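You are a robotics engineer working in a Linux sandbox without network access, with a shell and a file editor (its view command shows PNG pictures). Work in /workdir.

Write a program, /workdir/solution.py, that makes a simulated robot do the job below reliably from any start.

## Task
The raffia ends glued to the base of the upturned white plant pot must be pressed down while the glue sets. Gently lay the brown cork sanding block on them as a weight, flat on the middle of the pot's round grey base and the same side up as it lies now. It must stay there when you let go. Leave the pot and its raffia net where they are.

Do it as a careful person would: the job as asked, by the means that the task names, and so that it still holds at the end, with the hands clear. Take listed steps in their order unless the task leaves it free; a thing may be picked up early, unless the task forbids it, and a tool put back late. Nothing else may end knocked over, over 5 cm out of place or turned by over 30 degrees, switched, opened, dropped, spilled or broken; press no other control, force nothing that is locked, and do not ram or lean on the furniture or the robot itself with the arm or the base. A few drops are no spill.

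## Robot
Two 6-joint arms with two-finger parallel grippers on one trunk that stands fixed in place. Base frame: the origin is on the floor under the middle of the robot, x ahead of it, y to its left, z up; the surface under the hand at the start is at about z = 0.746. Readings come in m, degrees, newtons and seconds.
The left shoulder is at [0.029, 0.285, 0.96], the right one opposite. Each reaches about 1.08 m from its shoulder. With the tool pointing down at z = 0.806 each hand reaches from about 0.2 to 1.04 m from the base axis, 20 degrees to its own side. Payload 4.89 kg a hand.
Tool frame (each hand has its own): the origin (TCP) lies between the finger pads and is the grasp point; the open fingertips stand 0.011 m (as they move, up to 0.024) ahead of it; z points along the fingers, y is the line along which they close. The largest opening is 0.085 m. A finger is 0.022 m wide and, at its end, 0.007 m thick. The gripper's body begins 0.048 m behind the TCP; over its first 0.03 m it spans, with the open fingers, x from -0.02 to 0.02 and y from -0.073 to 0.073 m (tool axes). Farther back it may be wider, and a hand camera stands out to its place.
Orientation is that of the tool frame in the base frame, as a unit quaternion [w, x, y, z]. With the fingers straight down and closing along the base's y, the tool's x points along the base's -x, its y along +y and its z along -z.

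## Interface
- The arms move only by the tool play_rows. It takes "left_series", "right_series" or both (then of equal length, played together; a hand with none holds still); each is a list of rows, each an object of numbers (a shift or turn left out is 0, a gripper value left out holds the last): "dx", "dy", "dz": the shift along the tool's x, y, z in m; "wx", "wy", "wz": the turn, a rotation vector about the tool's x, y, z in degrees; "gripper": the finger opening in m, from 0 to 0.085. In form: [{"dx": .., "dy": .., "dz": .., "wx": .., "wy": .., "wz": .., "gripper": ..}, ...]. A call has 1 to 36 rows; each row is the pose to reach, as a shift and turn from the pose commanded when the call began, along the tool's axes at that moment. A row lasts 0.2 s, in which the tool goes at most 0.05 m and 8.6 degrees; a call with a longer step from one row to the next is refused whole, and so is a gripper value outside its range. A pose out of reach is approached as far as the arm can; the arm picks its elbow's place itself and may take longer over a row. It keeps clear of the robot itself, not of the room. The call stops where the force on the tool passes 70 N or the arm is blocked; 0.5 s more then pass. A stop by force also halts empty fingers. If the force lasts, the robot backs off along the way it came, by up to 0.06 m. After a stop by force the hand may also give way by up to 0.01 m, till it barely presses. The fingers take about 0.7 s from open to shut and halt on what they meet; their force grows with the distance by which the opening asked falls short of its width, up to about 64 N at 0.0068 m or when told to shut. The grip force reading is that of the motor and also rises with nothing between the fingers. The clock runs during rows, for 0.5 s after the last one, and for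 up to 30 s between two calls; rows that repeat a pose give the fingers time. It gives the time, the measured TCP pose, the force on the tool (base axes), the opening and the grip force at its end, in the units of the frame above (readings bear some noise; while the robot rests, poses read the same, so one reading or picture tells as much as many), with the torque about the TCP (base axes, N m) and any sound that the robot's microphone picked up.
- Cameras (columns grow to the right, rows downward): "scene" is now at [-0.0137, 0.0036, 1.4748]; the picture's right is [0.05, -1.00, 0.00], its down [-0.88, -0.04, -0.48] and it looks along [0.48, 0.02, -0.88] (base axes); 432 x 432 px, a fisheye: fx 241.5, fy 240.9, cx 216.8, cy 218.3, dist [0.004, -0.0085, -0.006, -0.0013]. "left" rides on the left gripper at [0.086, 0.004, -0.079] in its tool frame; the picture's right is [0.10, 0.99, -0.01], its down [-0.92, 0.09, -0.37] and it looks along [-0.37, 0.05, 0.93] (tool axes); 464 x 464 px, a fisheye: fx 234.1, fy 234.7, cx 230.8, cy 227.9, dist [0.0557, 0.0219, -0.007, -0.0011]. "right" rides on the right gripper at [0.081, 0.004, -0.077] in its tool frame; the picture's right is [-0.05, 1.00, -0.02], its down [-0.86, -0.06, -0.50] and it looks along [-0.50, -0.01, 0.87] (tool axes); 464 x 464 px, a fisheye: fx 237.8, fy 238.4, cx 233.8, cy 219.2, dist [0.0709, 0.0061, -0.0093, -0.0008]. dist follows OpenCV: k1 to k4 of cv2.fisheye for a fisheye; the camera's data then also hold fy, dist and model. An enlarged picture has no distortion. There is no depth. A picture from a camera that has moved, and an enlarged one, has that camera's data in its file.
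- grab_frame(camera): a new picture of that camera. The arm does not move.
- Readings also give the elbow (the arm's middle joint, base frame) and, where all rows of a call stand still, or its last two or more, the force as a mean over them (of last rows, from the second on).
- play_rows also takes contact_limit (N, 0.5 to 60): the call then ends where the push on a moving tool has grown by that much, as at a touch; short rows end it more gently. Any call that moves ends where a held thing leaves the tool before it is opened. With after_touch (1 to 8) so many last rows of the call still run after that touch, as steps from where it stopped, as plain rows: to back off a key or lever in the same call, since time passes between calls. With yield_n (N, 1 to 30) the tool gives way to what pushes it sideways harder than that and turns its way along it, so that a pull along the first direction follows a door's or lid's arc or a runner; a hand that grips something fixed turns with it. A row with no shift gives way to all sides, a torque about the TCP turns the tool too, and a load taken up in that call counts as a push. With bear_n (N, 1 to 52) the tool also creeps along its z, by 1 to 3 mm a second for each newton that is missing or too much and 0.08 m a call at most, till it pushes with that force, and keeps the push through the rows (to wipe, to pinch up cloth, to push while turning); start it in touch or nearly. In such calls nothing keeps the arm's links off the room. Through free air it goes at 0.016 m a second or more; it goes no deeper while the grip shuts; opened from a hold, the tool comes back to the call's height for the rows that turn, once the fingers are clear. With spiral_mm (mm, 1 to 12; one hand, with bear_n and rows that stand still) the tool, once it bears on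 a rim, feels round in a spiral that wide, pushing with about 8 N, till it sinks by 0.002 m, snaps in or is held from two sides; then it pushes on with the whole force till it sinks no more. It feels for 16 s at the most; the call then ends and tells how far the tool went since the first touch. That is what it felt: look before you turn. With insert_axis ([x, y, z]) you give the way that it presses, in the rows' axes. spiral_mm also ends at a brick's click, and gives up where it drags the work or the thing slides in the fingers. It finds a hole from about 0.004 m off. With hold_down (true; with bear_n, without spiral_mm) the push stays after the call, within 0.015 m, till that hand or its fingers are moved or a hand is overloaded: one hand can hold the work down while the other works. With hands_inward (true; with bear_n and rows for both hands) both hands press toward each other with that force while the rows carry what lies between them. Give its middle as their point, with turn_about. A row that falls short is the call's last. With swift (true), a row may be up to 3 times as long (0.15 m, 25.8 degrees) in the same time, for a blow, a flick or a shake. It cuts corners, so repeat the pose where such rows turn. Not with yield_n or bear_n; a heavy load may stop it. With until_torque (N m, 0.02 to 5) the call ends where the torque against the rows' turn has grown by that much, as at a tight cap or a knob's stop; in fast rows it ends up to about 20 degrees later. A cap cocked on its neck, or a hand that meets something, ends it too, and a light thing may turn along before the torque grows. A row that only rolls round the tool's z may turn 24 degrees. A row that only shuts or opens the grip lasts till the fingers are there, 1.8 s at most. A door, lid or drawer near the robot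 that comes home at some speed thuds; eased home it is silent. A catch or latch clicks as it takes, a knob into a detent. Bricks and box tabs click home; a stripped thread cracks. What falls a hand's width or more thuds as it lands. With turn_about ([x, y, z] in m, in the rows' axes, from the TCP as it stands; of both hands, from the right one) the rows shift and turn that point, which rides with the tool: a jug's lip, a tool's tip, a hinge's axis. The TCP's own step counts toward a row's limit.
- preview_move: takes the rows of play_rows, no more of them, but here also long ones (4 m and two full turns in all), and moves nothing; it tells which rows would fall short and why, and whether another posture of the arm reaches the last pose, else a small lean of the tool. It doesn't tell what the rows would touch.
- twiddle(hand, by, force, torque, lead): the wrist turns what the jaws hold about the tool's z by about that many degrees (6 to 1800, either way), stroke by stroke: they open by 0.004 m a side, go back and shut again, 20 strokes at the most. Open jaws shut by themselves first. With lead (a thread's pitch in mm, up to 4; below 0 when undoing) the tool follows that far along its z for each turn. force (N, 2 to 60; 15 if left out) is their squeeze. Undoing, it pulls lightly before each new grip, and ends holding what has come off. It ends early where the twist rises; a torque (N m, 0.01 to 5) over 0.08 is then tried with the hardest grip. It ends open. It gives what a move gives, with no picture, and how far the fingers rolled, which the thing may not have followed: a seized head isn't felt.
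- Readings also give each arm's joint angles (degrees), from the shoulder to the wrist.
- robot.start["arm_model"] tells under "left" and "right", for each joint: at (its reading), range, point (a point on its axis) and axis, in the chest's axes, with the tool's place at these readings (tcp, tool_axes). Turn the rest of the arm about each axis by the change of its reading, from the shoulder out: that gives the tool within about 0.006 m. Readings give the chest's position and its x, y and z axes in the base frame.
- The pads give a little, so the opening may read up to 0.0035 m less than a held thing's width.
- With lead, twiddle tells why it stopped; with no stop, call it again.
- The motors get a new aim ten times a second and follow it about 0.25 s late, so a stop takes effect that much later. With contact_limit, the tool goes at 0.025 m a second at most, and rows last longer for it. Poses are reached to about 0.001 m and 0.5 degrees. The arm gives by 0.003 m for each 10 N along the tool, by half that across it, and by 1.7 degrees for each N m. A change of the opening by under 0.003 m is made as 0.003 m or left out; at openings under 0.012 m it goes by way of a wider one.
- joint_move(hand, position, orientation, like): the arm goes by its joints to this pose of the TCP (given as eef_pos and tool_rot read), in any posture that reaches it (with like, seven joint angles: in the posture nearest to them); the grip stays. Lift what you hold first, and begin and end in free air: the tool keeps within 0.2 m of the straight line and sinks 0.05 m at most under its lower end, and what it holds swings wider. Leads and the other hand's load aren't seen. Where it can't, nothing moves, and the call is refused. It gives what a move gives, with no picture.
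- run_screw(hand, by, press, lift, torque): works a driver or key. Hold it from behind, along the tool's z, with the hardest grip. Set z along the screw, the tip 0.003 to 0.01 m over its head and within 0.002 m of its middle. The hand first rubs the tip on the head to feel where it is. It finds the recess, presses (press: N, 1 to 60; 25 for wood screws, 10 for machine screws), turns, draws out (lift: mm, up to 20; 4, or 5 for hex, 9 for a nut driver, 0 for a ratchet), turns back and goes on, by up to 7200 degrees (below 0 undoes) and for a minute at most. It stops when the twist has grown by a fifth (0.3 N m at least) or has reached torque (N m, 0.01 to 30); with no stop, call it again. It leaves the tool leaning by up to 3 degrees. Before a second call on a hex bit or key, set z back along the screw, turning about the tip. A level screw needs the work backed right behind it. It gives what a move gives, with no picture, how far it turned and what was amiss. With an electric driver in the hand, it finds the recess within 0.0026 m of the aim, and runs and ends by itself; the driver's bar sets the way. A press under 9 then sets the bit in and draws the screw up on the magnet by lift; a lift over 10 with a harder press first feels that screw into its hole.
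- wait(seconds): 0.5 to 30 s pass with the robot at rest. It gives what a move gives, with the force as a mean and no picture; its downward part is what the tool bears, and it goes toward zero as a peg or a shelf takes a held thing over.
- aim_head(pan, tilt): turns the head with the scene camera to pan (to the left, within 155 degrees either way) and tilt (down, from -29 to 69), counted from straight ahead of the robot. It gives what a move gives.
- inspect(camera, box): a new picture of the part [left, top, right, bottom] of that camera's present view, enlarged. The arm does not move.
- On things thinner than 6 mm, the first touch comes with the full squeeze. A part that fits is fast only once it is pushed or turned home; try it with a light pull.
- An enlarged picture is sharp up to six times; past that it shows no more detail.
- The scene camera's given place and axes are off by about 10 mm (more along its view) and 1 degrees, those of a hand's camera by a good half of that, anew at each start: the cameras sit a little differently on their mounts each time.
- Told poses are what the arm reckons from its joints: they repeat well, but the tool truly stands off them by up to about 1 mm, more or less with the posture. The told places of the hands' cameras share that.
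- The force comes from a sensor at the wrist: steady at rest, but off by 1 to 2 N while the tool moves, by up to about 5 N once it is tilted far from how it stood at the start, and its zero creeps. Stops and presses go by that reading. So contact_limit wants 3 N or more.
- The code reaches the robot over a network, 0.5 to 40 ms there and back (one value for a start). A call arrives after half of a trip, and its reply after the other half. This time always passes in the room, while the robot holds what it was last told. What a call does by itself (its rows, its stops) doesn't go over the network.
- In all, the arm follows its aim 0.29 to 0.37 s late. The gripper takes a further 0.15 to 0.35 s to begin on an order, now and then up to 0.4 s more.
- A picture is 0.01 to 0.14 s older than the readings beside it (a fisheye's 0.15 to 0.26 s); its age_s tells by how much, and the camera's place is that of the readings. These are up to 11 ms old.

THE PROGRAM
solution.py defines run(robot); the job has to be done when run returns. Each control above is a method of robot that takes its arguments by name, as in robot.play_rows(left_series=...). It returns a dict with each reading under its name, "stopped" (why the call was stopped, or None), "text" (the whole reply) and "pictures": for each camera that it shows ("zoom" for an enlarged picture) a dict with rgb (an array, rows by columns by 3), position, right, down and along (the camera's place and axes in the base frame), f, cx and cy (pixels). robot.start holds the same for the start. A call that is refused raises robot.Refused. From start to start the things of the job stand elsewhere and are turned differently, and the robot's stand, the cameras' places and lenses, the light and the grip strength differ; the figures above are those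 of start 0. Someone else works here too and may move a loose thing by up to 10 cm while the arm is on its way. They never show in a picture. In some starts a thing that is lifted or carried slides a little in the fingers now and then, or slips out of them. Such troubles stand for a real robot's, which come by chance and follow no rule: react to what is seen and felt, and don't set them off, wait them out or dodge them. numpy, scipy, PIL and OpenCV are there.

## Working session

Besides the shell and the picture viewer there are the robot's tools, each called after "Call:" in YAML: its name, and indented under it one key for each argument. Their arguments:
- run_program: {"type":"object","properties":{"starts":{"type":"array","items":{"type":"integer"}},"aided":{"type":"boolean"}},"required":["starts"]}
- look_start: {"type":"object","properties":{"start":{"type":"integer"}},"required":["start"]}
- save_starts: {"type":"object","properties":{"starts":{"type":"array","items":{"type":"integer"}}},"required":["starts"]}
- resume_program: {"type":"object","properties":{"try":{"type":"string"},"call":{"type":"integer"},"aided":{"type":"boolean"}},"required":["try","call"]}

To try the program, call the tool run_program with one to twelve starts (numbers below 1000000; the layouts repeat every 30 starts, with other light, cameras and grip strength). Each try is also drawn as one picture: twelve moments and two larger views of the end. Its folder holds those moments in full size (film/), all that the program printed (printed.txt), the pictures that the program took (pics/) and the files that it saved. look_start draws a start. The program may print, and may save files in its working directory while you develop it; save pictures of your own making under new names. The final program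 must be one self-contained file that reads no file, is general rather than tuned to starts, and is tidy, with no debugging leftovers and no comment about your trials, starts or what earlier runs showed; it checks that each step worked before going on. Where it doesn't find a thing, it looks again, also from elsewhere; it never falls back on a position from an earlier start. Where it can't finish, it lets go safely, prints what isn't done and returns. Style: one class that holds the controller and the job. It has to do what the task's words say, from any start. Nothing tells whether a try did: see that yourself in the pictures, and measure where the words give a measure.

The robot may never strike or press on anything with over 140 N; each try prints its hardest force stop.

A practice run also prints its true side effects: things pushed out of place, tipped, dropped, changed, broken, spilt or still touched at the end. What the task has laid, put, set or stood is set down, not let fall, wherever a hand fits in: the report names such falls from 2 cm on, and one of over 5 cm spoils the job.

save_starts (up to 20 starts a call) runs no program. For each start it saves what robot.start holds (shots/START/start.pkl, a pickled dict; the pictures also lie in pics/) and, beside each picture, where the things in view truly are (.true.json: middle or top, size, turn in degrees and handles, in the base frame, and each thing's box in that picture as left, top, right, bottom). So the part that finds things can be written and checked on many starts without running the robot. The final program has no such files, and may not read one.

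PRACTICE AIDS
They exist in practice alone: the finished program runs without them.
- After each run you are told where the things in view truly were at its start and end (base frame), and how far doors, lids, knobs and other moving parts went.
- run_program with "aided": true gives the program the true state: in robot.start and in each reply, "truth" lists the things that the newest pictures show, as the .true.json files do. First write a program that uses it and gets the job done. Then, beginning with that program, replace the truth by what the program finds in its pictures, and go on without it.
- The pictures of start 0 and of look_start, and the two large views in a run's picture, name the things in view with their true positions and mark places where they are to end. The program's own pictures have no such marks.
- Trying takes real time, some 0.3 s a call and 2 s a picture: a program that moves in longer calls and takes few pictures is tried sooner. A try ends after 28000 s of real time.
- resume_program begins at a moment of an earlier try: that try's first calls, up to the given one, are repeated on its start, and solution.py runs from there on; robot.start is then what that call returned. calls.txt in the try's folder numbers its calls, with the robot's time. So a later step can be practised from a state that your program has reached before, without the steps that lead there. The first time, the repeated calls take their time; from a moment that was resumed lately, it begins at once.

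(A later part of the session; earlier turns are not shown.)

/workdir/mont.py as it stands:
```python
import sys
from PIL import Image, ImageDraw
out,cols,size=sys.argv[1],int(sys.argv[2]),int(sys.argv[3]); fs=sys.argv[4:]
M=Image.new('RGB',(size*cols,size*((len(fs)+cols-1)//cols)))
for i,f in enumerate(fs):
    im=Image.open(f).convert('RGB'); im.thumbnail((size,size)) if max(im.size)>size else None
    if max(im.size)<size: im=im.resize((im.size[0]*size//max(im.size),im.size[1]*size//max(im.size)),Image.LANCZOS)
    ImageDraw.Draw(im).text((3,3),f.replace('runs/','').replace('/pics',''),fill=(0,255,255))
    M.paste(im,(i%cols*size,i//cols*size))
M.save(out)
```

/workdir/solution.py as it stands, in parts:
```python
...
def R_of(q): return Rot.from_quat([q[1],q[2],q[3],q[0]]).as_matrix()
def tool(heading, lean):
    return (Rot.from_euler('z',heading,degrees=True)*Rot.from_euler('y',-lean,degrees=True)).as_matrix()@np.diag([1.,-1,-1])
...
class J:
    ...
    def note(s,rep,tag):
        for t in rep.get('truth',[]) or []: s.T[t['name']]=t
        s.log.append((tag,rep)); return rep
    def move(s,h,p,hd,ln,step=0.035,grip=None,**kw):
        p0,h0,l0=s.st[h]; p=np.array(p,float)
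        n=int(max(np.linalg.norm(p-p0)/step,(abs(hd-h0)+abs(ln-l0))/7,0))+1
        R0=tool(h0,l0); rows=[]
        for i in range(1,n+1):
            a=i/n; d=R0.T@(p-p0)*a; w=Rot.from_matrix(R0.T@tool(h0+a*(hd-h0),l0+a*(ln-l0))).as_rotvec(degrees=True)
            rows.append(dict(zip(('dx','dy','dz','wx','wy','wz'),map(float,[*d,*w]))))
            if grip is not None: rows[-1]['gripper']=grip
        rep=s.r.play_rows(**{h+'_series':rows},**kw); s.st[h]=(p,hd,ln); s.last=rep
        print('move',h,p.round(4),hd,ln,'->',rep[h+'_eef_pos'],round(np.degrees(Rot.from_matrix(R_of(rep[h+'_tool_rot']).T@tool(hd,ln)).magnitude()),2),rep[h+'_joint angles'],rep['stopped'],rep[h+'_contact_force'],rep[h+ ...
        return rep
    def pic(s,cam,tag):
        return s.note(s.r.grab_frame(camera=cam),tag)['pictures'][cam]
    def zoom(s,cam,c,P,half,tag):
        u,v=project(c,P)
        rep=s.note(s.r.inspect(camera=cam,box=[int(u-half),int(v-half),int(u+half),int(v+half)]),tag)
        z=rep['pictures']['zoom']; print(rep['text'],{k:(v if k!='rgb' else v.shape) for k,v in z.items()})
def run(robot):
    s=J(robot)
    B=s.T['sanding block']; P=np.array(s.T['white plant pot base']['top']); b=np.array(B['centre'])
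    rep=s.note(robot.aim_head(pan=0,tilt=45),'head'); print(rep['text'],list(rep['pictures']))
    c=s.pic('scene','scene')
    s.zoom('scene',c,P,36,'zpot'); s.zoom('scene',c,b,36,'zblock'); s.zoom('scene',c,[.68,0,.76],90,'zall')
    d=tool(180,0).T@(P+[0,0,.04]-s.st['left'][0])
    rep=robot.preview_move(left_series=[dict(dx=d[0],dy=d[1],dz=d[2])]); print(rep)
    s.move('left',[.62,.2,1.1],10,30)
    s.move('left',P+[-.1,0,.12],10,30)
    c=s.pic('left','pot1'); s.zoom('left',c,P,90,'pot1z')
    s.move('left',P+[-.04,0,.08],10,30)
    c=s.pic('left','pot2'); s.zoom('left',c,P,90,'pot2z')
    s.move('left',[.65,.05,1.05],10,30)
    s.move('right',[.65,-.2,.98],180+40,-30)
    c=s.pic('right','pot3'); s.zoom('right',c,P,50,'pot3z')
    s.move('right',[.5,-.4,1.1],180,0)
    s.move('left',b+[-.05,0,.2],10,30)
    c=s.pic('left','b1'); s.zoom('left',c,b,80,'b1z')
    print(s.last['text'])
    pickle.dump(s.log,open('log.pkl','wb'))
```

View /workdir/m.png

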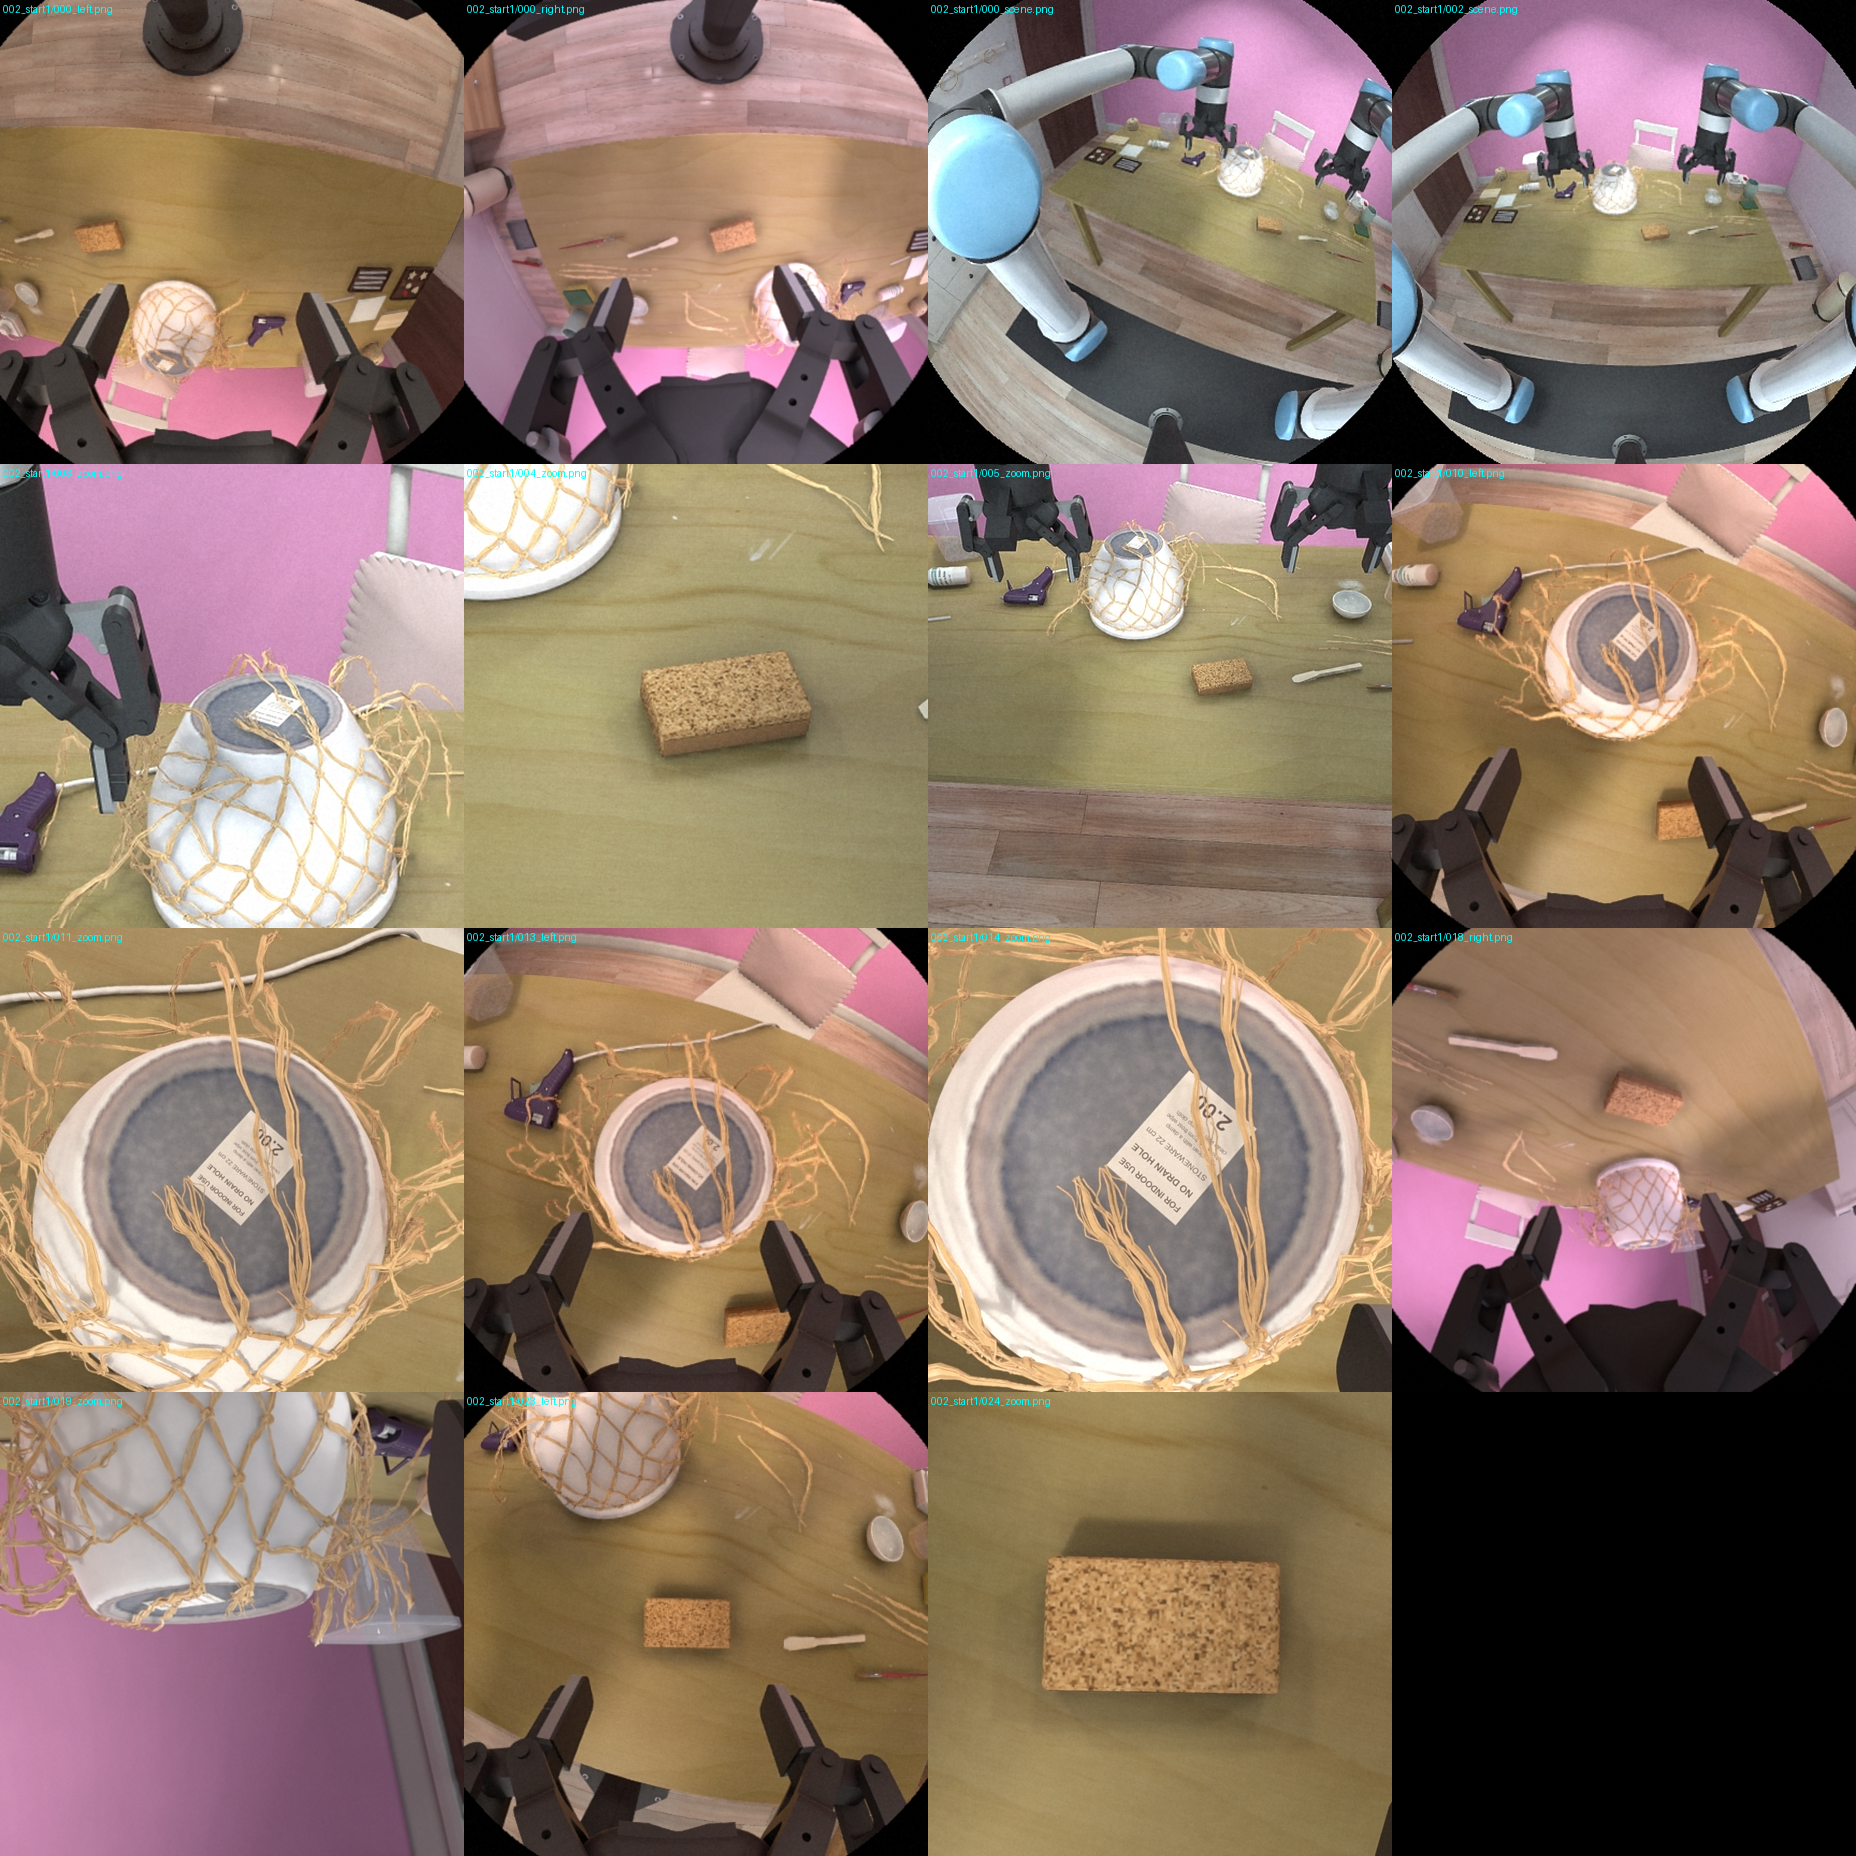

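View /workdir/runs/002_start1/film.png

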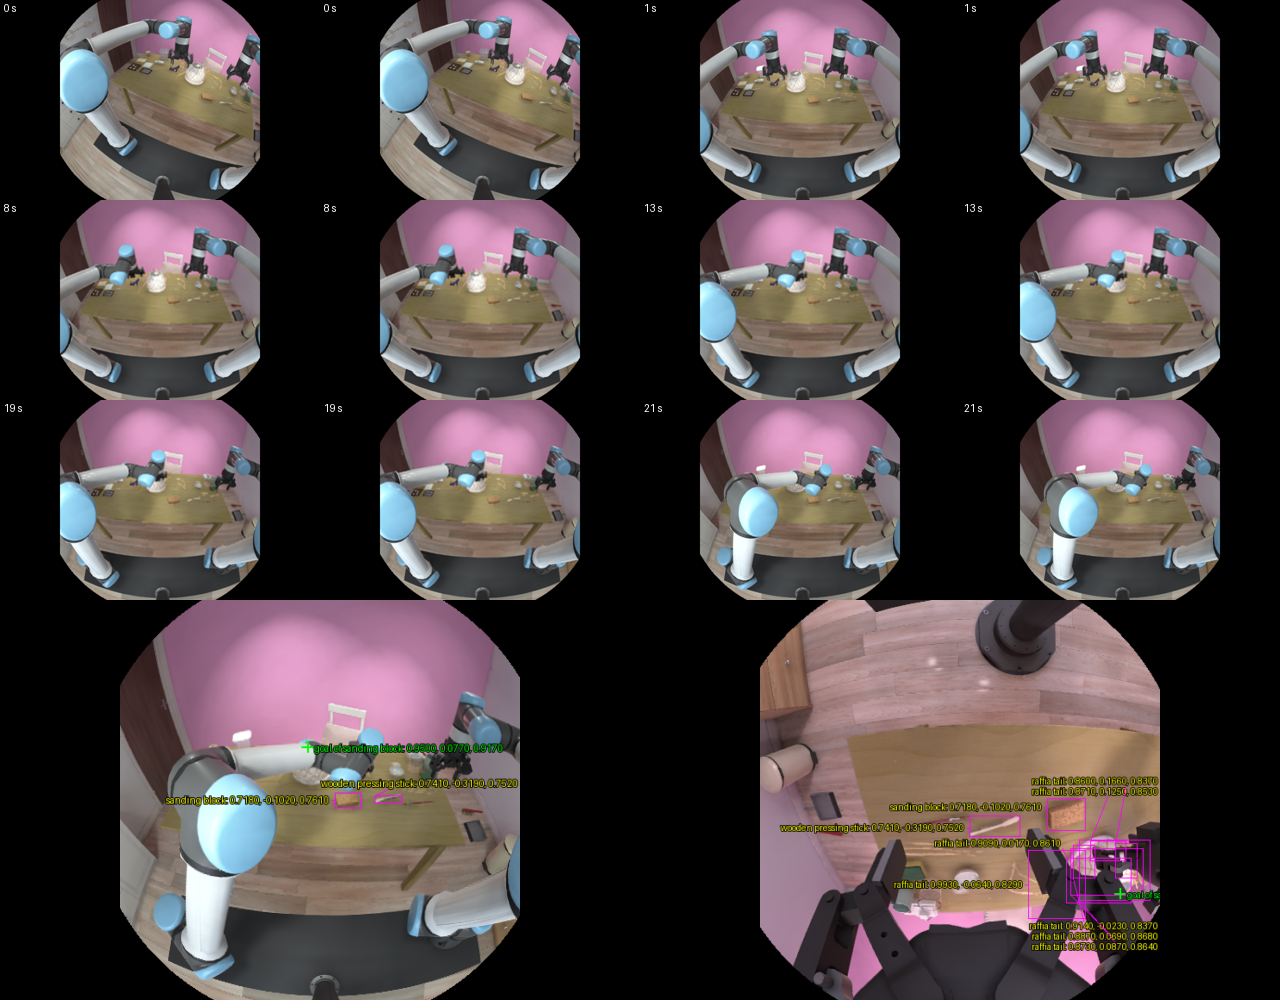

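```bash
cd /workdir; cp solution.py explore1.py; python3 - <<'E'
src=open('explore1.py').read()
head=src[:src.index('def run(robot):')]
head=head.replace("z=rep['pictures']['zoom']; print(rep['text'],{k:(v if k!='rgb' else v.shape) for k,v in z.items()})","")
head=head.replace("        R0=tool(h0,l0); rows=[]","""        if n>36:
            s.move(h,(p+p0)/2,(hd+h0)/2,(ln+l0)/2,step,grip,**kw); return s.move(h,p,hd,ln,step,grip,**kw)
        R0=tool(h0,l0); rows=[]""")
head=head.replace("        return rep\n    def pic","        if rep['stopped']: print(rep['text'][:400]); s.st[h]=(np.array(rep[h+'_eef_pos']),hd,ln)\n        s.log.append(('move',rep))\n        return rep\n    def pic")
head=head.replace("p.round(4),hd,ln,","p.round(4),round(hd,1),ln,")
body='''
def azim(p,hd,ln):
    W=np.array(p)-.242*tool(hd,ln)[:,2]; d=W[:2]-[.06,.42]
    return np.degrees(np.arctan2(d[1],d[0])+np.arcsin(.134/np.linalg.norm(d)))
def run(robot):
    s=J(robot)
    try: job(s,robot)
    finally: pickle.dump(s.log,open('log.pkl','wb'))
def job(s,robot):
    c=robot.start['pictures']['left']; cam=R_of(robot.start['left_tool_rot']).T@(c['position']-robot.start['left_eef_pos'])
    robot.aim_head(pan=0,tilt=45)
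    s.move('right',[.5,-.38,1.12],180,0); s.move('left',[.5,.38,1.12],180,0)
    c=s.pic('scene','scene'); s.zoom('scene',c,[.68,0,.76],90,'zall')
    B=s.T['sanding block']; P=np.array(s.T['white plant pot base']['top']); b=np.array(B['centre'])
    def pick():
        best=None
        for k in range(-2,5):
            for dv in (0,2,-2,4,-4,6,-6,8,-8):
                hd=B['yaw']+180*k+dv; f=hd-azim(b,hd,30)
                if 9<f<351:
                    sc=np.cos(np.radians(f))-abs(dv)*.05
                    if best is None or sc>best[0]: best=(sc,hd,f)
        return best[1:]
    hd,f=pick()
    a=azim(P,0,0); hp=a+(25 if f<180 else 335)
    def eye(E,hd): s.move('left',np.array(E)-tool(hd,30)@cam,hd,30)
    s.move('left',[.62,.25,1.1],hp,30)
    fw=np.array([np.cos(np.radians(hp)),np.sin(np.radians(hp)),0])
    eye(P+[0,0,.24]-.1*fw,hp); c=s.pic('left','pot1'); s.zoom('left',c,P,100,'pot1z')
    eye(P+[0,0,.21],hp); c=s.pic('left','pot2'); s.zoom('left',c,P,100,'pot2z')
    s.move('left',[b[0],b[1],P[2]+.1],hp,30)
    fb=np.array([np.cos(np.radians(hd)),np.sin(np.radians(hd)),0])
    eye(b+[0,0,.30]-.06*fb,hd); c=s.pic('left','b1'); s.zoom('left',c,b,110,'b1z')
    B=s.T['sanding block']; b=np.array(B['centre']); hd,f=pick(); print(B)
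    eye(b+[0,0,.20],hd); c=s.pic('left','b2'); s.zoom('left',c,b,110,'b2z')
    B=s.T['sanding block']; b=np.array(B['centre']); hd,f=pick(); print(B)
    s.move('left',b+[0,0,.055],hd,30); c=s.pic('left','b3'); print(s.T['sanding block'])
    s.move('left',b+[0,0,.02],hd,30,step=.004,contact_limit=4)
    s.move('left',b+[0,0,-.01],hd,30,step=.001,contact_limit=3)
    p=s.st['left'][0]; print('touch height over table',p[2]-B['foot_top_z'][0])
    s.move('left',p+[0,0,.011],hd,30)
    s.move('left',p+[0,0,.011],hd,30,grip=.057)
    c=s.pic('left','g0'); print(s.T['sanding block'])
    s.move('left',p+[0,0,.04],hd,30,step=.01)
    c=s.pic('left','g1'); print(s.T['sanding block'])
    c=s.pic('right','g1r'); s.zoom('right',c,p+[0,0,.06],45,'g1rz')
    off=p[2]+.011-B['foot_top_z'][0]
    hp=a+(25 if f<180 else 335)
    s.move('left',[p[0],p[1],P[2]+.10],hd,30,step=.025)
    s.move('left',P+[0,0,.10]-.15*fw,hp,30,step=.025)
    c=s.pic('left','c1'); s.zoom('left',c,P,70,'c1z'); print(s.T['sanding block'])
    s.move('left',P+[0,0,.10],hp,30,step=.025)
    s.move('left',P+[0,0,off+.02],hp,30,step=.01)
    c=s.pic('left','c2'); print(s.T['sanding block'])
    s.move('left',P+[0,0,off-.015],hp,30,step=.001,contact_limit=3)
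    print(robot.wait(seconds=.5)['left_contact_force'])
    c=s.pic('left','c3'); print(s.T['sanding block'])
    p=s.st['left'][0]
    s.move('left',p,hp,30,grip=.08)
    s.move('left',p+[0,0,.08],hp,30,step=.01)
    c=s.pic('left','end'); print(s.T['sanding block'],P)
    s.move('left',[.6,.35,1.1],hp,30)
    c=s.pic('scene','ends'); s.zoom('scene',c,P,36,'endz')
'''
open('solution.py','w').write(head+body)
E
```

```text
(no output)
```

Call:
run_program:
  starts: [0,1]
  aided: true

```text
start 0: the program ran to its end; ended at 56 s after 46 calls; force stops 0; side effects: none; picture: runs/003_start0/film.png
truly, at the start (base frame, m): sanding block middle [0.509, -0.119, 0.761], turned -178.0 degrees; white plant pot base top [0.884, 0.115, 0.917], turned -87.0 degrees; wooden pressing stick middle [0.686, -0.281, 0.751], turned 30.0 degrees; raffia tail middle [0.806, 0.116, 0.864]; raffia tail middle [0.801, 0.154, 0.853]; raffia tail middle [0.785, 0.194, 0.837]; raffia tail middle [0.808, 0.118, 0.861]; raffia tail middle [0.829, 0.186, 0.866]; raffia tail middle [0.823, 0.1, 0.868]; raffia tail middle [0.813, 0.204, 0.846]; art brush middle [0.666, -0.533, 0.751], turned 81.0 degrees; spare raffia strand middle [0.79, -0.446, 0.747]; raffia tail middle [0.864, 0.094, 0.877]
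truly, at the end (base frame, m): sanding block middle [0.511, -0.118, 0.761], turned -178.0 degrees; white plant pot base top [0.884, 0.115, 0.917], turned -87.0 degrees; raffia tail middle [0.785, 0.194, 0.837]; raffia tail middle [0.812, 0.204, 0.846]; raffia tail middle [0.828, 0.186, 0.866]; raffia tail middle [0.801, 0.154, 0.852]; raffia tail middle [0.817, 0.238, 0.81]; raffia tail middle [0.842, 0.219, 0.83]; raffia tail middle [0.806, 0.117, 0.863]; raffia tail middle [0.808, 0.118, 0.861]; raffia tail middle [0.893, 0.265, 0.835]; raffia tail middle [0.823, 0.1, 0.868]; raffia tail middle [0.884, 0.237, 0.825]; raffia tail middle [0.899, 0.225, 0.828]; wooden pressing stick middle [0.686, -0.281, 0.751], turned 30.0 degrees; raffia tail middle [0.864, 0.094, 0.877]
os: [0.4999, -0.3794, 1.1195]
right_tool_rot: [0.0, 0.001, 1.0, 0.
move left [0.7381 0.0801 1.017 ] 13.5 30 -> [0.7384, 0.0807, 1.017] 0.68 [21.5, 28.5, 0.0, 83.9, 137.9, 106.0, -148.9] None [-0.3, 0.1, -1.1] [-0.01, -0.12, -0.01] 0.0577 0.1 [] 38.4
{'name': 'sanding block', 'centre': [0.509, -0.119, 0.79], 'size': [0.11, 0.062, 0.03], 'yaw': -178.0, 'tilt': 0, 'foot_top_z': [0.775, 0.805]}
move left [0.884 0.115 1.017] 13.5 30 -> [0.8841, 0.1144, 1.0173] 0.68 [15.2, 44.2, 0.0, 57.9, 129.1, 103.3, -154.8] None [-0.1, -0.1, -0.6] [-0.01, -0.04, 0.02] 0.0577 0.1 [] 40.5
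move left [0.884 0.115 0.963] 13.5 30 -> [0.8844, 0.1146, 0.9624] 0.56 [15.2, 46.5, 0.0, 62.2, 135.7, 103.3, -154.8] None [-0.3, 0.4, -0.4] [-0.05, -0.04, -0.01] 0.0577 0.1 [] 42.3
{'name': 'sanding block', 'centre': [0.509, -0.119, 0.79], 'size': [0.11, 0.062, 0.03], 'yaw': -178.0, 'tilt': 0, 'foot_top_z': [0.775, 0.805]}
move left [0.884 0.115 0.928] 13.5 30 -> [0.8845, 0.1146, 0.9395] 0.56 [15.2, 47.7, 0.0, 63.5, 138.2, 103.3, -154.8] stopped in row 28 (left hand): the force on the tool changed by as much as was asked; the commanded pose now lies on the row's line, as far along as the tool got [0.3, 0.0, 0.2] [-0.02, 0.03, 0.03] 0.0577 0.2 [] 48.4
time_s: 48.4
left_eef_pos: [0.8845, 0.1146, 0.9395]
left_tool_rot: [-0.026, 0.96, 0.111, 0.257]
left_contact_force: [0.3, 0.0, 0.2]
left_wrist_torque: [-0.02, 0.03, 0.03]
left_finger_gap: 0.0577
left_finger_force: 0.2
left_joint angles: [15.2, 47.7, 0.0, 63.5, 138.2, 103.3, -154.8]
left_elbow: [0.362, 0.3309, 1.2461]
right_eef_pos: [0.5, -0.3794, 1.1195]
right_tool_rot: [0.0, 0.001, 1.0, 0.0]
righ
[-0.1, -0.1, 0.0]
{'name': 'sanding block', 'centre': [0.511, -0.118, 0.761], 'size': [0.11, 0.062, 0.03], 'yaw': -178.0, 'tilt': 0, 'foot_top_z': [0.746, 0.776]}
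move left [0.8845 0.1146 0.9395] 13.5 30 -> [0.8845, 0.1146, 0.9396] 0.43 [15.3, 47.8, 0.0, 63.4, 138.0, 103.6, -154.3] None [0.2, 0.1, 0.0] [-0.03, 0.05, 0.02] 0.0809 0.2 [] 50.6
move left [0.8845 0.1146 1.0195] 13.5 30 -> [0.8842, 0.1146, 1.0196] 0.43 [15.3, 44.2, 0.0, 57.7, 128.8, 103.6, -154.3] None [0.0, -0.2, -0.9] [0.02, -0.06, 0.03] 0.0809 0.2 [] 53.0
{'name': 'sanding block', 'centre': [0.511, -0.118, 0.761], 'size': [0.11, 0.062, 0.03], 'yaw': -178.0, 'tilt': 0, 'foot_top_z': [0.746, 0.776]} [0.884 0.115 0.917]
move left [0.6  0.35 1.1 ] 13.5 30 -> [0.5999, 0.351, 1.0982] 0.15 [-5.2, -6.4, 0.0, 114.8, 138.3, 93.9, -172.8] None [0.1, -0.2, -1.0] [0.02, -0.05, 0.03] 0.0809 0.0 [] 55.9

start 1: the program ran to its end; ended at 50 s after 46 calls; force stops 0; side effects: none; picture: runs/003_start1/film.png
truly, at the start (base frame, m): sanding block middle [0.718, -0.102, 0.761], turned -78.0 degrees; white plant pot base top [0.95, 0.077, 0.917], turned -93.0 degrees; raffia tail middle [0.86, 0.166, 0.837]; raffia tail middle [0.873, 0.087, 0.864]; raffia tail middle [0.871, 0.125, 0.853]; raffia tail middle [0.875, 0.088, 0.861]
truly, at the end (base frame, m): sanding block middle [0.951, 0.076, 0.936], turned -39.0 degrees; white plant pot base top [0.95, 0.077, 0.917], turned -93.0 degrees; raffia tail middle [0.859, 0.166, 0.837]; raffia tail middle [0.888, 0.173, 0.846]; raffia tail middle [0.901, 0.154, 0.866]; raffia tail middle [0.871, 0.125, 0.853]; raffia tail middle [0.895, 0.206, 0.81]; art brush middle [0.711, -0.498, 0.751], turned 97.0 degrees; wooden pressing stick middle [0.741, -0.319, 0.752], turned 105.0 degrees; raffia tail middle [0.872, 0.087, 0.864]; raffia tail middle [0.919, 0.185, 0.83]; raffia tail middle [0.875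, 0.088, 0.861]
.3, 38.4, 0.0, 65.9, 122.1, 65.6, 128.2] None [0.8, 0.6, -0.4] [-0.02, 0.13, -0.05] 0.0621 35.5 [] 34.2
move left [0.8318 0.1693 1.017 ] 322.0 30 -> [0.8318, 0.1695, 1.0168] 0.24 [3.6, 32.4, 0.0, 77.8, 135.7, 73.8, 149.2] None [0.6, -0.5, 1.0] [0.17, 0.19, 0.02] 0.0621 35.9 [] 37.2
{'name': 'sanding block', 'centre': [0.832, 0.17, 0.998], 'size': [0.11, 0.062, 0.03], 'yaw': -38.0, 'tilt': 5, 'foot_top_z': [0.978, 1.018]}
move left [0.95  0.077 1.017] 322.0 30 -> [0.95, 0.0764, 1.0177] 0.27 [9.5, 54.9, 0.0, 38.5, 120.4, 76.3, 154.7] None [0.3, 0.3, 1.0] [0.08, 0.18, -0.01] 0.0621 35.5 [] 39.1
move left [0.95   0.077  0.9629] 322.0 30 -> [0.95, 0.0766, 0.9631] 0.27 [9.5, 56.1, 0.0, 44.1, 127.3, 76.3, 154.7] None [1.0, 0.1, 1.0] [0.09, 0.26, -0.03] 0.0621 35.2 [] 40.8
{'name': 'sanding block', 'centre': [0.832, 0.17, 0.998], 'size': [0.11, 0.062, 0.03], 'yaw': -38.0, 'tilt': 5, 'foot_top_z': [0.978, 1.018]}
move left [0.95   0.077  0.9279] 322.0 30 -> [0.9498, 0.0765, 0.9591] 0.23 [9.5, 56.3, 0.0, 44.3, 127.5, 76.3, 154.7] stopped in row 7 (left hand): the force on the tool changed by as much as was asked; the commanded pose now lies on the row's line, as far along as the tool got [1.1, -0.1, 1.8] [0.16, 0.31, -0.04] 0.0621 35.1 [] 42.8
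time_s: 42.8
left_eef_pos: [0.9498, 0.0765, 0.9591]
left_tool_rot: [0.083, 0.913, -0.316, 0.245]
left_contact_force: [1.1, -0.1, 1.8]
left_wrist_torque: [0.16, 0.31, -0.04]
left_finger_gap: 0.0621
left_finger_force: 35.1
left_joint angles: [9.5, 56.3, 0.0, 44.3, 127.5, 76.3, 154.7]
left_elbow: [0.408, 0.3549, 1.196]
right_eef_pos: [0.4997, -0.3803, 1.12]
right_tool_rot: [0.0, 0.0, 1.0, 0.0]
right_
[1.0, -0.2, 1.8]
{'name': 'sanding block', 'centre': [0.832, 0.17, 0.998], 'size': [0.11, 0.062, 0.03], 'yaw': -38.0, 'tilt': 5, 'foot_top_z': [0.978, 1.018]}
move left [0.9498 0.0765 0.9591] 322.0 30 -> [0.9498, 0.0765, 0.9591] 0.23 [9.5, 56.3, 0.0, 44.4, 127.6, 76.3, 154.7] None [1.1, -0.3, 1.6] [0.17, 0.27, -0.03] 0.08 0.0 [] 45.0
move left [0.9498 0.0765 1.0391] 322.0 30 -> [0.9501, 0.0765, 1.0387] 0.24 [9.5, 54.8, 0.0, 35.5, 117.2, 76.3, 154.7] None [0.2, 0.0, 0.6] [0.08, 0.1, -0.01] 0.08 0.1 [] 47.2
{'name': 'sanding block', 'centre': [0.951, 0.076, 0.936], 'size': [0.11, 0.062, 0.03], 'yaw': -39.0, 'tilt': 1, 'foot_top_z': [0.92, 0.952]} [0.95  0.077 0.917]
move left [0.6  0.35 1.1 ] 322.0 30 -> [0.6009, 0.3505, 1.1001] 0.3 [-18.2, -6.6, 0.0, 112.0, 123.5, 65.4, 127.7] None [0.9, -0.9, 0.6] [0.22, 0.19, 0.02] 0.08 0.1 [] 50.4
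```

```bash
cd /workdir; for s in 0 1; do grep -v '^left_\|^right\|^time' runs/003_start$s/printed.txt | cut -c1-330 | sed -n 7,32p; echo; done; python3 mont.py m.png 5 380 $(ls runs/003_start0/pics/*.png | tail -n +4); python3 mont.py m2.png 5 380 $(ls runs/003_start1/pics/*.png | tail -n +4)
```

```text
move left [ 0.4142 -0.1199  0.9484] 2.0 30 -> [0.4143, -0.1193, 0.9483] 0.48 [53.7, 22.3, 0.0, 103.2, 143.8, 114.6, -128.0] None [-0.3, 0.2, -0.7] [-0.04, -0.09, 0.02] 0.0853 0.0 [] 19.0
{'name': 'sanding block', 'centre': [0.509, -0.119, 0.761], 'size': [0.11, 0.062, 0.03], 'yaw': -178.0, 'tilt': 0, 'foot_top_z': [0.746, 0.776]}
move left [ 0.4742 -0.1178  0.8484] 2.0 30 -> [0.4741, -0.1177, 0.8479] 0.11 [49.0, 34.4, 0.0, 102.6, 156.9, 112.8, -133.1] None [-0.4, 0.0, -0.6] [-0.01, -0.08, 0.03] 0.0853 0.0 [] 20.4
{'name': 'sanding block', 'centre': [0.509, -0.119, 0.761], 'size': [0.11, 0.062, 0.03], 'yaw': -178.0, 'tilt': 0, 'foot_top_z': [0.746, 0.776]}
move left [ 0.509 -0.119  0.816] 2.0 30 -> [0.5092, -0.1185, 0.8158] 0.11 [46.6, 39.6, 0.0, 99.7, 160.1, 111.9, -135.5] None [0.1, -0.1, -0.6] [-0.02, -0.03, 0.03] 0.0853 0.0 [] 21.5
{'name': 'sanding block', 'centre': [0.509, -0.119, 0.761], 'size': [0.11, 0.062, 0.03], 'yaw': -178.0, 'tilt': 0, 'foot_top_z': [0.746, 0.776]}
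move left [ 0.509 -0.119  0.781] 2.0 30 -> [0.5092, -0.1186, 0.7811] 0.11 [46.6, 43.3, 0.0, 99.8, 164.0, 112.0, -135.5] None [-0.2, 0.2, -0.4] [-0.03, -0.04, 0.01] 0.0853 0.1 [] 24.0
move left [ 0.509 -0.119  0.751] 2.0 30 -> [0.5087, -0.1188, 0.761] 0.11 [46.7, 45.6, 0.0, 99.8, 166.2, 112.0, -135.4] stopped in row 24 (left hand): the force on the tool changed by as much as was asked; the commanded pose now lies on the row's line, as far along as the tool got [0.0, -0.2, -0.2] [0.01, -0.02, 0.02] 0.0853 0.1 
touch height over table 0.015000000000000013
move left [ 0.5087 -0.1188  0.772 ] 2.0 30 -> [0.5086, -0.1188, 0.7718] 0.11 [46.7, 44.3, 0.0, 99.9, 165.1, 112.0, -135.5] None [0.1, 0.1, -0.5] [-0.03, -0.01, 0.0] 0.0853 0.0 [] 30.2
move left [ 0.5087 -0.1188  0.772 ] 2.0 30 -> [0.5086, -0.1188, 0.7721] 0.11 [46.7, 44.3, 0.0, 99.9, 165.1, 112.0, -135.4] None [0.2, -0.2, -1.0] [0.0, -0.07, 0.02] 0.062 30.5 [] 32.2
{'name': 'sanding block', 'centre': [0.509, -0.119, 0.761], 'size': [0.11, 0.062, 0.03], 'yaw': -178.0, 'tilt': 0, 'foot_top_z': [0.746, 0.776]}
move left [ 0.5087 -0.1188  0.801 ] 2.0 30 -> [0.5087, -0.1186, 0.8005] 0.11 [46.6, 41.2, 0.0, 99.9, 162.0, 112.0, -135.5] None [-0.1, -0.2, -1.5] [0.01, -0.09, 0.0] 0.062 31.0 [] 33.5
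{'name': 'sanding block', 'centre': [0.509, -0.119, 0.79], 'size': [0.11, 0.062, 0.03], 'yaw': -178.0, 'tilt': 0, 'foot_top_z': [0.774, 0.805]}
move left [ 0.5087 -0.1188  1.017 ] 2.0 30 -> [0.5086, -0.1187, 0.9392] 0.31 [46.6, 28.4, 0.0, 96.0, 145.5, 111.9, -135.5] stopped in row 6 (left hand): the held thing left the tool; the commanded pose is now the measured one [-0.3, 0.1, -0.9] [-0.02, -0.11, 0.01] 0.0577 0.1 [] 35.2
move left [0.7381 0.0801 1.017 ] 13.5 30 -> [0.7384, 0.0807, 1.017] 0.68 [21.5, 28.5, 0.0, 83.9, 137.9, 106.0, -148.9] None [-0.3, 0.1, -1.1] [-0.01, -0.12, -0.01] 0.0577 0.1 [] 38.4
{'name': 'sanding block', 'centre': [0.509, -0.119, 0.79], 'size': [0.11, 0.062, 0.03], 'yaw': -178.0, 'tilt': 0, 'foot_top_z': [0.775, 0.805]}
move left [0.884 0.115 1.017] 13.5 30 -> [0.8841, 0.1144, 1.0173] 0.68 [15.2, 44.2, 0.0, 57.9, 129.1, 103.3, -154.8] None [-0.1, -0.1, -0.6] [-0.01, -0.04, 0.02] 0.0577 0.1 [] 40.5
move left [0.884 0.115 0.963] 13.5 30 -> [0.8844, 0.1146, 0.9624] 0.56 [15.2, 46.5, 0.0, 62.2, 135.7, 103.3, -154.8] None [-0.3, 0.4, -0.4] [-0.05, -0.04, -0.01] 0.0577 0.1 [] 42.3
{'name': 'sanding block', 'centre': [0.509, -0.119, 0.79], 'size': [0.11, 0.062, 0.03], 'yaw': -178.0, 'tilt': 0, 'foot_top_z': [0.775, 0.805]}
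move left [0.884 0.115 0.928] 13.5 30 -> [0.8845, 0.1146, 0.9395] 0.56 [15.2, 47.7, 0.0, 63.5, 138.2, 103.3, -154.8] stopped in row 28 (left hand): the force on the tool changed by as much as was asked; the commanded pose now lies on the row's line, as far along as the tool got [0.3, 0.0, 0.2] [-0.02, 0.03, 0.03] 0.0577 0.2 [] 4
righ
[-0.1, -0.1, 0.0]
{'name': 'sanding block', 'centre': [0.511, -0.118, 0.761], 'size': [0.11, 0.062, 0.03], 'yaw': -178.0, 'tilt': 0, 'foot_top_z': [0.746, 0.776]}
move left [0.8845 0.1146 0.9395] 13.5 30 -> [0.8845, 0.1146, 0.9396] 0.43 [15.3, 47.8, 0.0, 63.4, 138.0, 103.6, -154.3] None [0.2, 0.1, 0.0] [-0.03, 0.05, 0.02] 0.0809 0.2 [] 50.6
move left [0.8845 0.1146 1.0195] 13.5 30 -> [0.8842, 0.1146, 1.0196] 0.43 [15.3, 44.2, 0.0, 57.7, 128.8, 103.6, -154.3] None [0.0, -0.2, -0.9] [0.02, -0.06, 0.03] 0.0809 0.2 [] 53.0

move left [ 0.6938 -0.0158  0.9549] 282.0 30 -> [0.6939, -0.0156, 0.9552] 0.18 [16.2, 32.5, 0.0, 84.8, 132.5, 63.8, 121.6] None [0.7, 0.0, 1.2] [0.14, 0.14, -0.03] 0.0853 0.1 [] 18.4
{'name': 'sanding block', 'centre': [0.718, -0.102, 0.761], 'size': [0.11, 0.062, 0.03], 'yaw': -78.0, 'tilt': 0, 'foot_top_z': [0.746, 0.776]}
move left [ 0.7063 -0.0745  0.8549] 282.0 30 -> [0.706, -0.0749, 0.8545] 0.19 [20.6, 44.8, 0.0, 80.6, 142.4, 65.1, 126.4] None [0.6, 0.8, 0.8] [-0.01, 0.12, -0.02] 0.0853 0.1 [] 19.8
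{'name': 'sanding block', 'centre': [0.718, -0.102, 0.761], 'size': [0.11, 0.062, 0.03], 'yaw': -78.0, 'tilt': 0, 'foot_top_z': [0.746, 0.776]}
move left [ 0.718 -0.102  0.816] 282.0 30 -> [0.7173, -0.1023, 0.8159] 0.14 [22.3, 50.7, 0.0, 75.9, 144.5, 65.6, 128.1] None [0.9, 0.2, 1.4] [0.11, 0.2, -0.03] 0.0853 0.1 [] 20.9
{'name': 'sanding block', 'centre': [0.718, -0.102, 0.761], 'size': [0.11, 0.062, 0.03], 'yaw': -78.0, 'tilt': 0, 'foot_top_z': [0.746, 0.776]}
move left [ 0.718 -0.102  0.781] 282.0 30 -> [0.7176, -0.1022, 0.7813] 0.14 [22.3, 53.7, 0.0, 76.1, 147.7, 65.6, 128.1] None [0.7, 0.4, 1.0] [0.08, 0.13, -0.03] 0.0853 0.1 [] 23.3
move left [ 0.718 -0.102  0.751] 282.0 30 -> [0.718, -0.1023, 0.7609] 0.14 [22.3, 55.6, 0.0, 76.0, 149.5, 65.6, 128.1] stopped in row 23 (left hand): the force on the tool changed by as much as was asked; the commanded pose now lies on the row's line, as far along as the tool got [1.0, 1.0, 1.7] [0.02, 0.16, -0.05] 0.0853 0.1 []
touch height over table 0.014900000000000024
move left [ 0.718  -0.1023  0.7719] 282.0 30 -> [0.718, -0.1024, 0.7715] 0.14 [22.3, 54.6, 0.0, 76.0, 148.6, 65.6, 128.2] None [0.7, 0.8, 0.8] [0.0, 0.14, -0.04] 0.0853 0.0 [] 29.2
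move left [ 0.718  -0.1023  0.7719] 282.0 30 -> [0.7178, -0.1026, 0.7721] 0.12 [22.3, 54.6, 0.0, 76.0, 148.5, 65.6, 128.2] None [0.9, 0.5, 0.5] [-0.04, 0.12, -0.05] 0.0621 35.5 [] 30.6
{'name': 'sanding block', 'centre': [0.718, -0.102, 0.761], 'size': [0.11, 0.062, 0.03], 'yaw': -78.0, 'tilt': 0, 'foot_top_z': [0.746, 0.776]}
move left [ 0.718  -0.1023  0.8009] 282.0 30 -> [0.7177, -0.1023, 0.8008] 0.14 [22.3, 52.0, 0.0, 76.0, 145.9, 65.6, 128.2] None [0.3, 0.5, 0.1] [0.02, 0.1, -0.01] 0.0621 35.6 [] 31.8
{'name': 'sanding block', 'centre': [0.718, -0.102, 0.761], 'size': [0.11, 0.062, 0.03], 'yaw': -78.0, 'tilt': 0, 'foot_top_z': [0.746, 0.776]}
move left [ 0.718  -0.1023  1.017 ] 282.0 30 -> [0.7175, -0.1025, 1.0175] 0.14 [22.3, 38.4, 0.0, 65.9, 122.1, 65.6, 128.2] None [0.8, 0.6, -0.4] [-0.02, 0.13, -0.05] 0.0621 35.5 [] 34.2
move left [0.8318 0.1693 1.017 ] 322.0 30 -> [0.8318, 0.1695, 1.0168] 0.24 [3.6, 32.4, 0.0, 77.8, 135.7, 73.8, 149.2] None [0.6, -0.5, 1.0] [0.17, 0.19, 0.02] 0.0621 35.9 [] 37.2
{'name': 'sanding block', 'centre': [0.832, 0.17, 0.998], 'size': [0.11, 0.062, 0.03], 'yaw': -38.0, 'tilt': 5, 'foot_top_z': [0.978, 1.018]}
move left [0.95  0.077 1.017] 322.0 30 -> [0.95, 0.0764, 1.0177] 0.27 [9.5, 54.9, 0.0, 38.5, 120.4, 76.3, 154.7] None [0.3, 0.3, 1.0] [0.08, 0.18, -0.01] 0.0621 35.5 [] 39.1
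move left [0.95   0.077  0.9629] 322.0 30 -> [0.95, 0.0766, 0.9631] 0.27 [9.5, 56.1, 0.0, 44.1, 127.3, 76.3, 154.7] None [1.0, 0.1, 1.0] [0.09, 0.26, -0.03] 0.0621 35.2 [] 40.8
{'name': 'sanding block', 'centre': [0.832, 0.17, 0.998], 'size': [0.11, 0.062, 0.03], 'yaw': -38.0, 'tilt': 5, 'foot_top_z': [0.978, 1.018]}
move left [0.95   0.077  0.9279] 322.0 30 -> [0.9498, 0.0765, 0.9591] 0.23 [9.5, 56.3, 0.0, 44.3, 127.5, 76.3, 154.7] stopped in row 7 (left hand): the force on the tool changed by as much as was asked; the commanded pose now lies on the row's line, as far along as the tool got [1.1, -0.1, 1.8] [0.16, 0.31, -0.04] 0.0621 35.1 []
[1.0, -0.2, 1.8]
{'name': 'sanding block', 'centre': [0.832, 0.17, 0.998], 'size': [0.11, 0.062, 0.03], 'yaw': -38.0, 'tilt': 5, 'foot_top_z': [0.978, 1.018]}
move left [0.9498 0.0765 0.9591] 322.0 30 -> [0.9498, 0.0765, 0.9591] 0.23 [9.5, 56.3, 0.0, 44.4, 127.6, 76.3, 154.7] None [1.1, -0.3, 1.6] [0.17, 0.27, -0.03] 0.08 0.0 [] 45.0
move left [0.9498 0.0765 1.0391] 322.0 30 -> [0.9501, 0.0765, 1.0387] 0.24 [9.5, 54.8, 0.0, 35.5, 117.2, 76.3, 154.7] None [0.2, 0.0, 0.6] [0.08, 0.1, -0.01] 0.08 0.1 [] 47.2
{'name': 'sanding block', 'centre': [0.951, 0.076, 0.936], 'size': [0.11, 0.062, 0.03], 'yaw': -39.0, 'tilt': 1, 'foot_top_z': [0.92, 0.952]} [0.95  0.077 0.917]
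```

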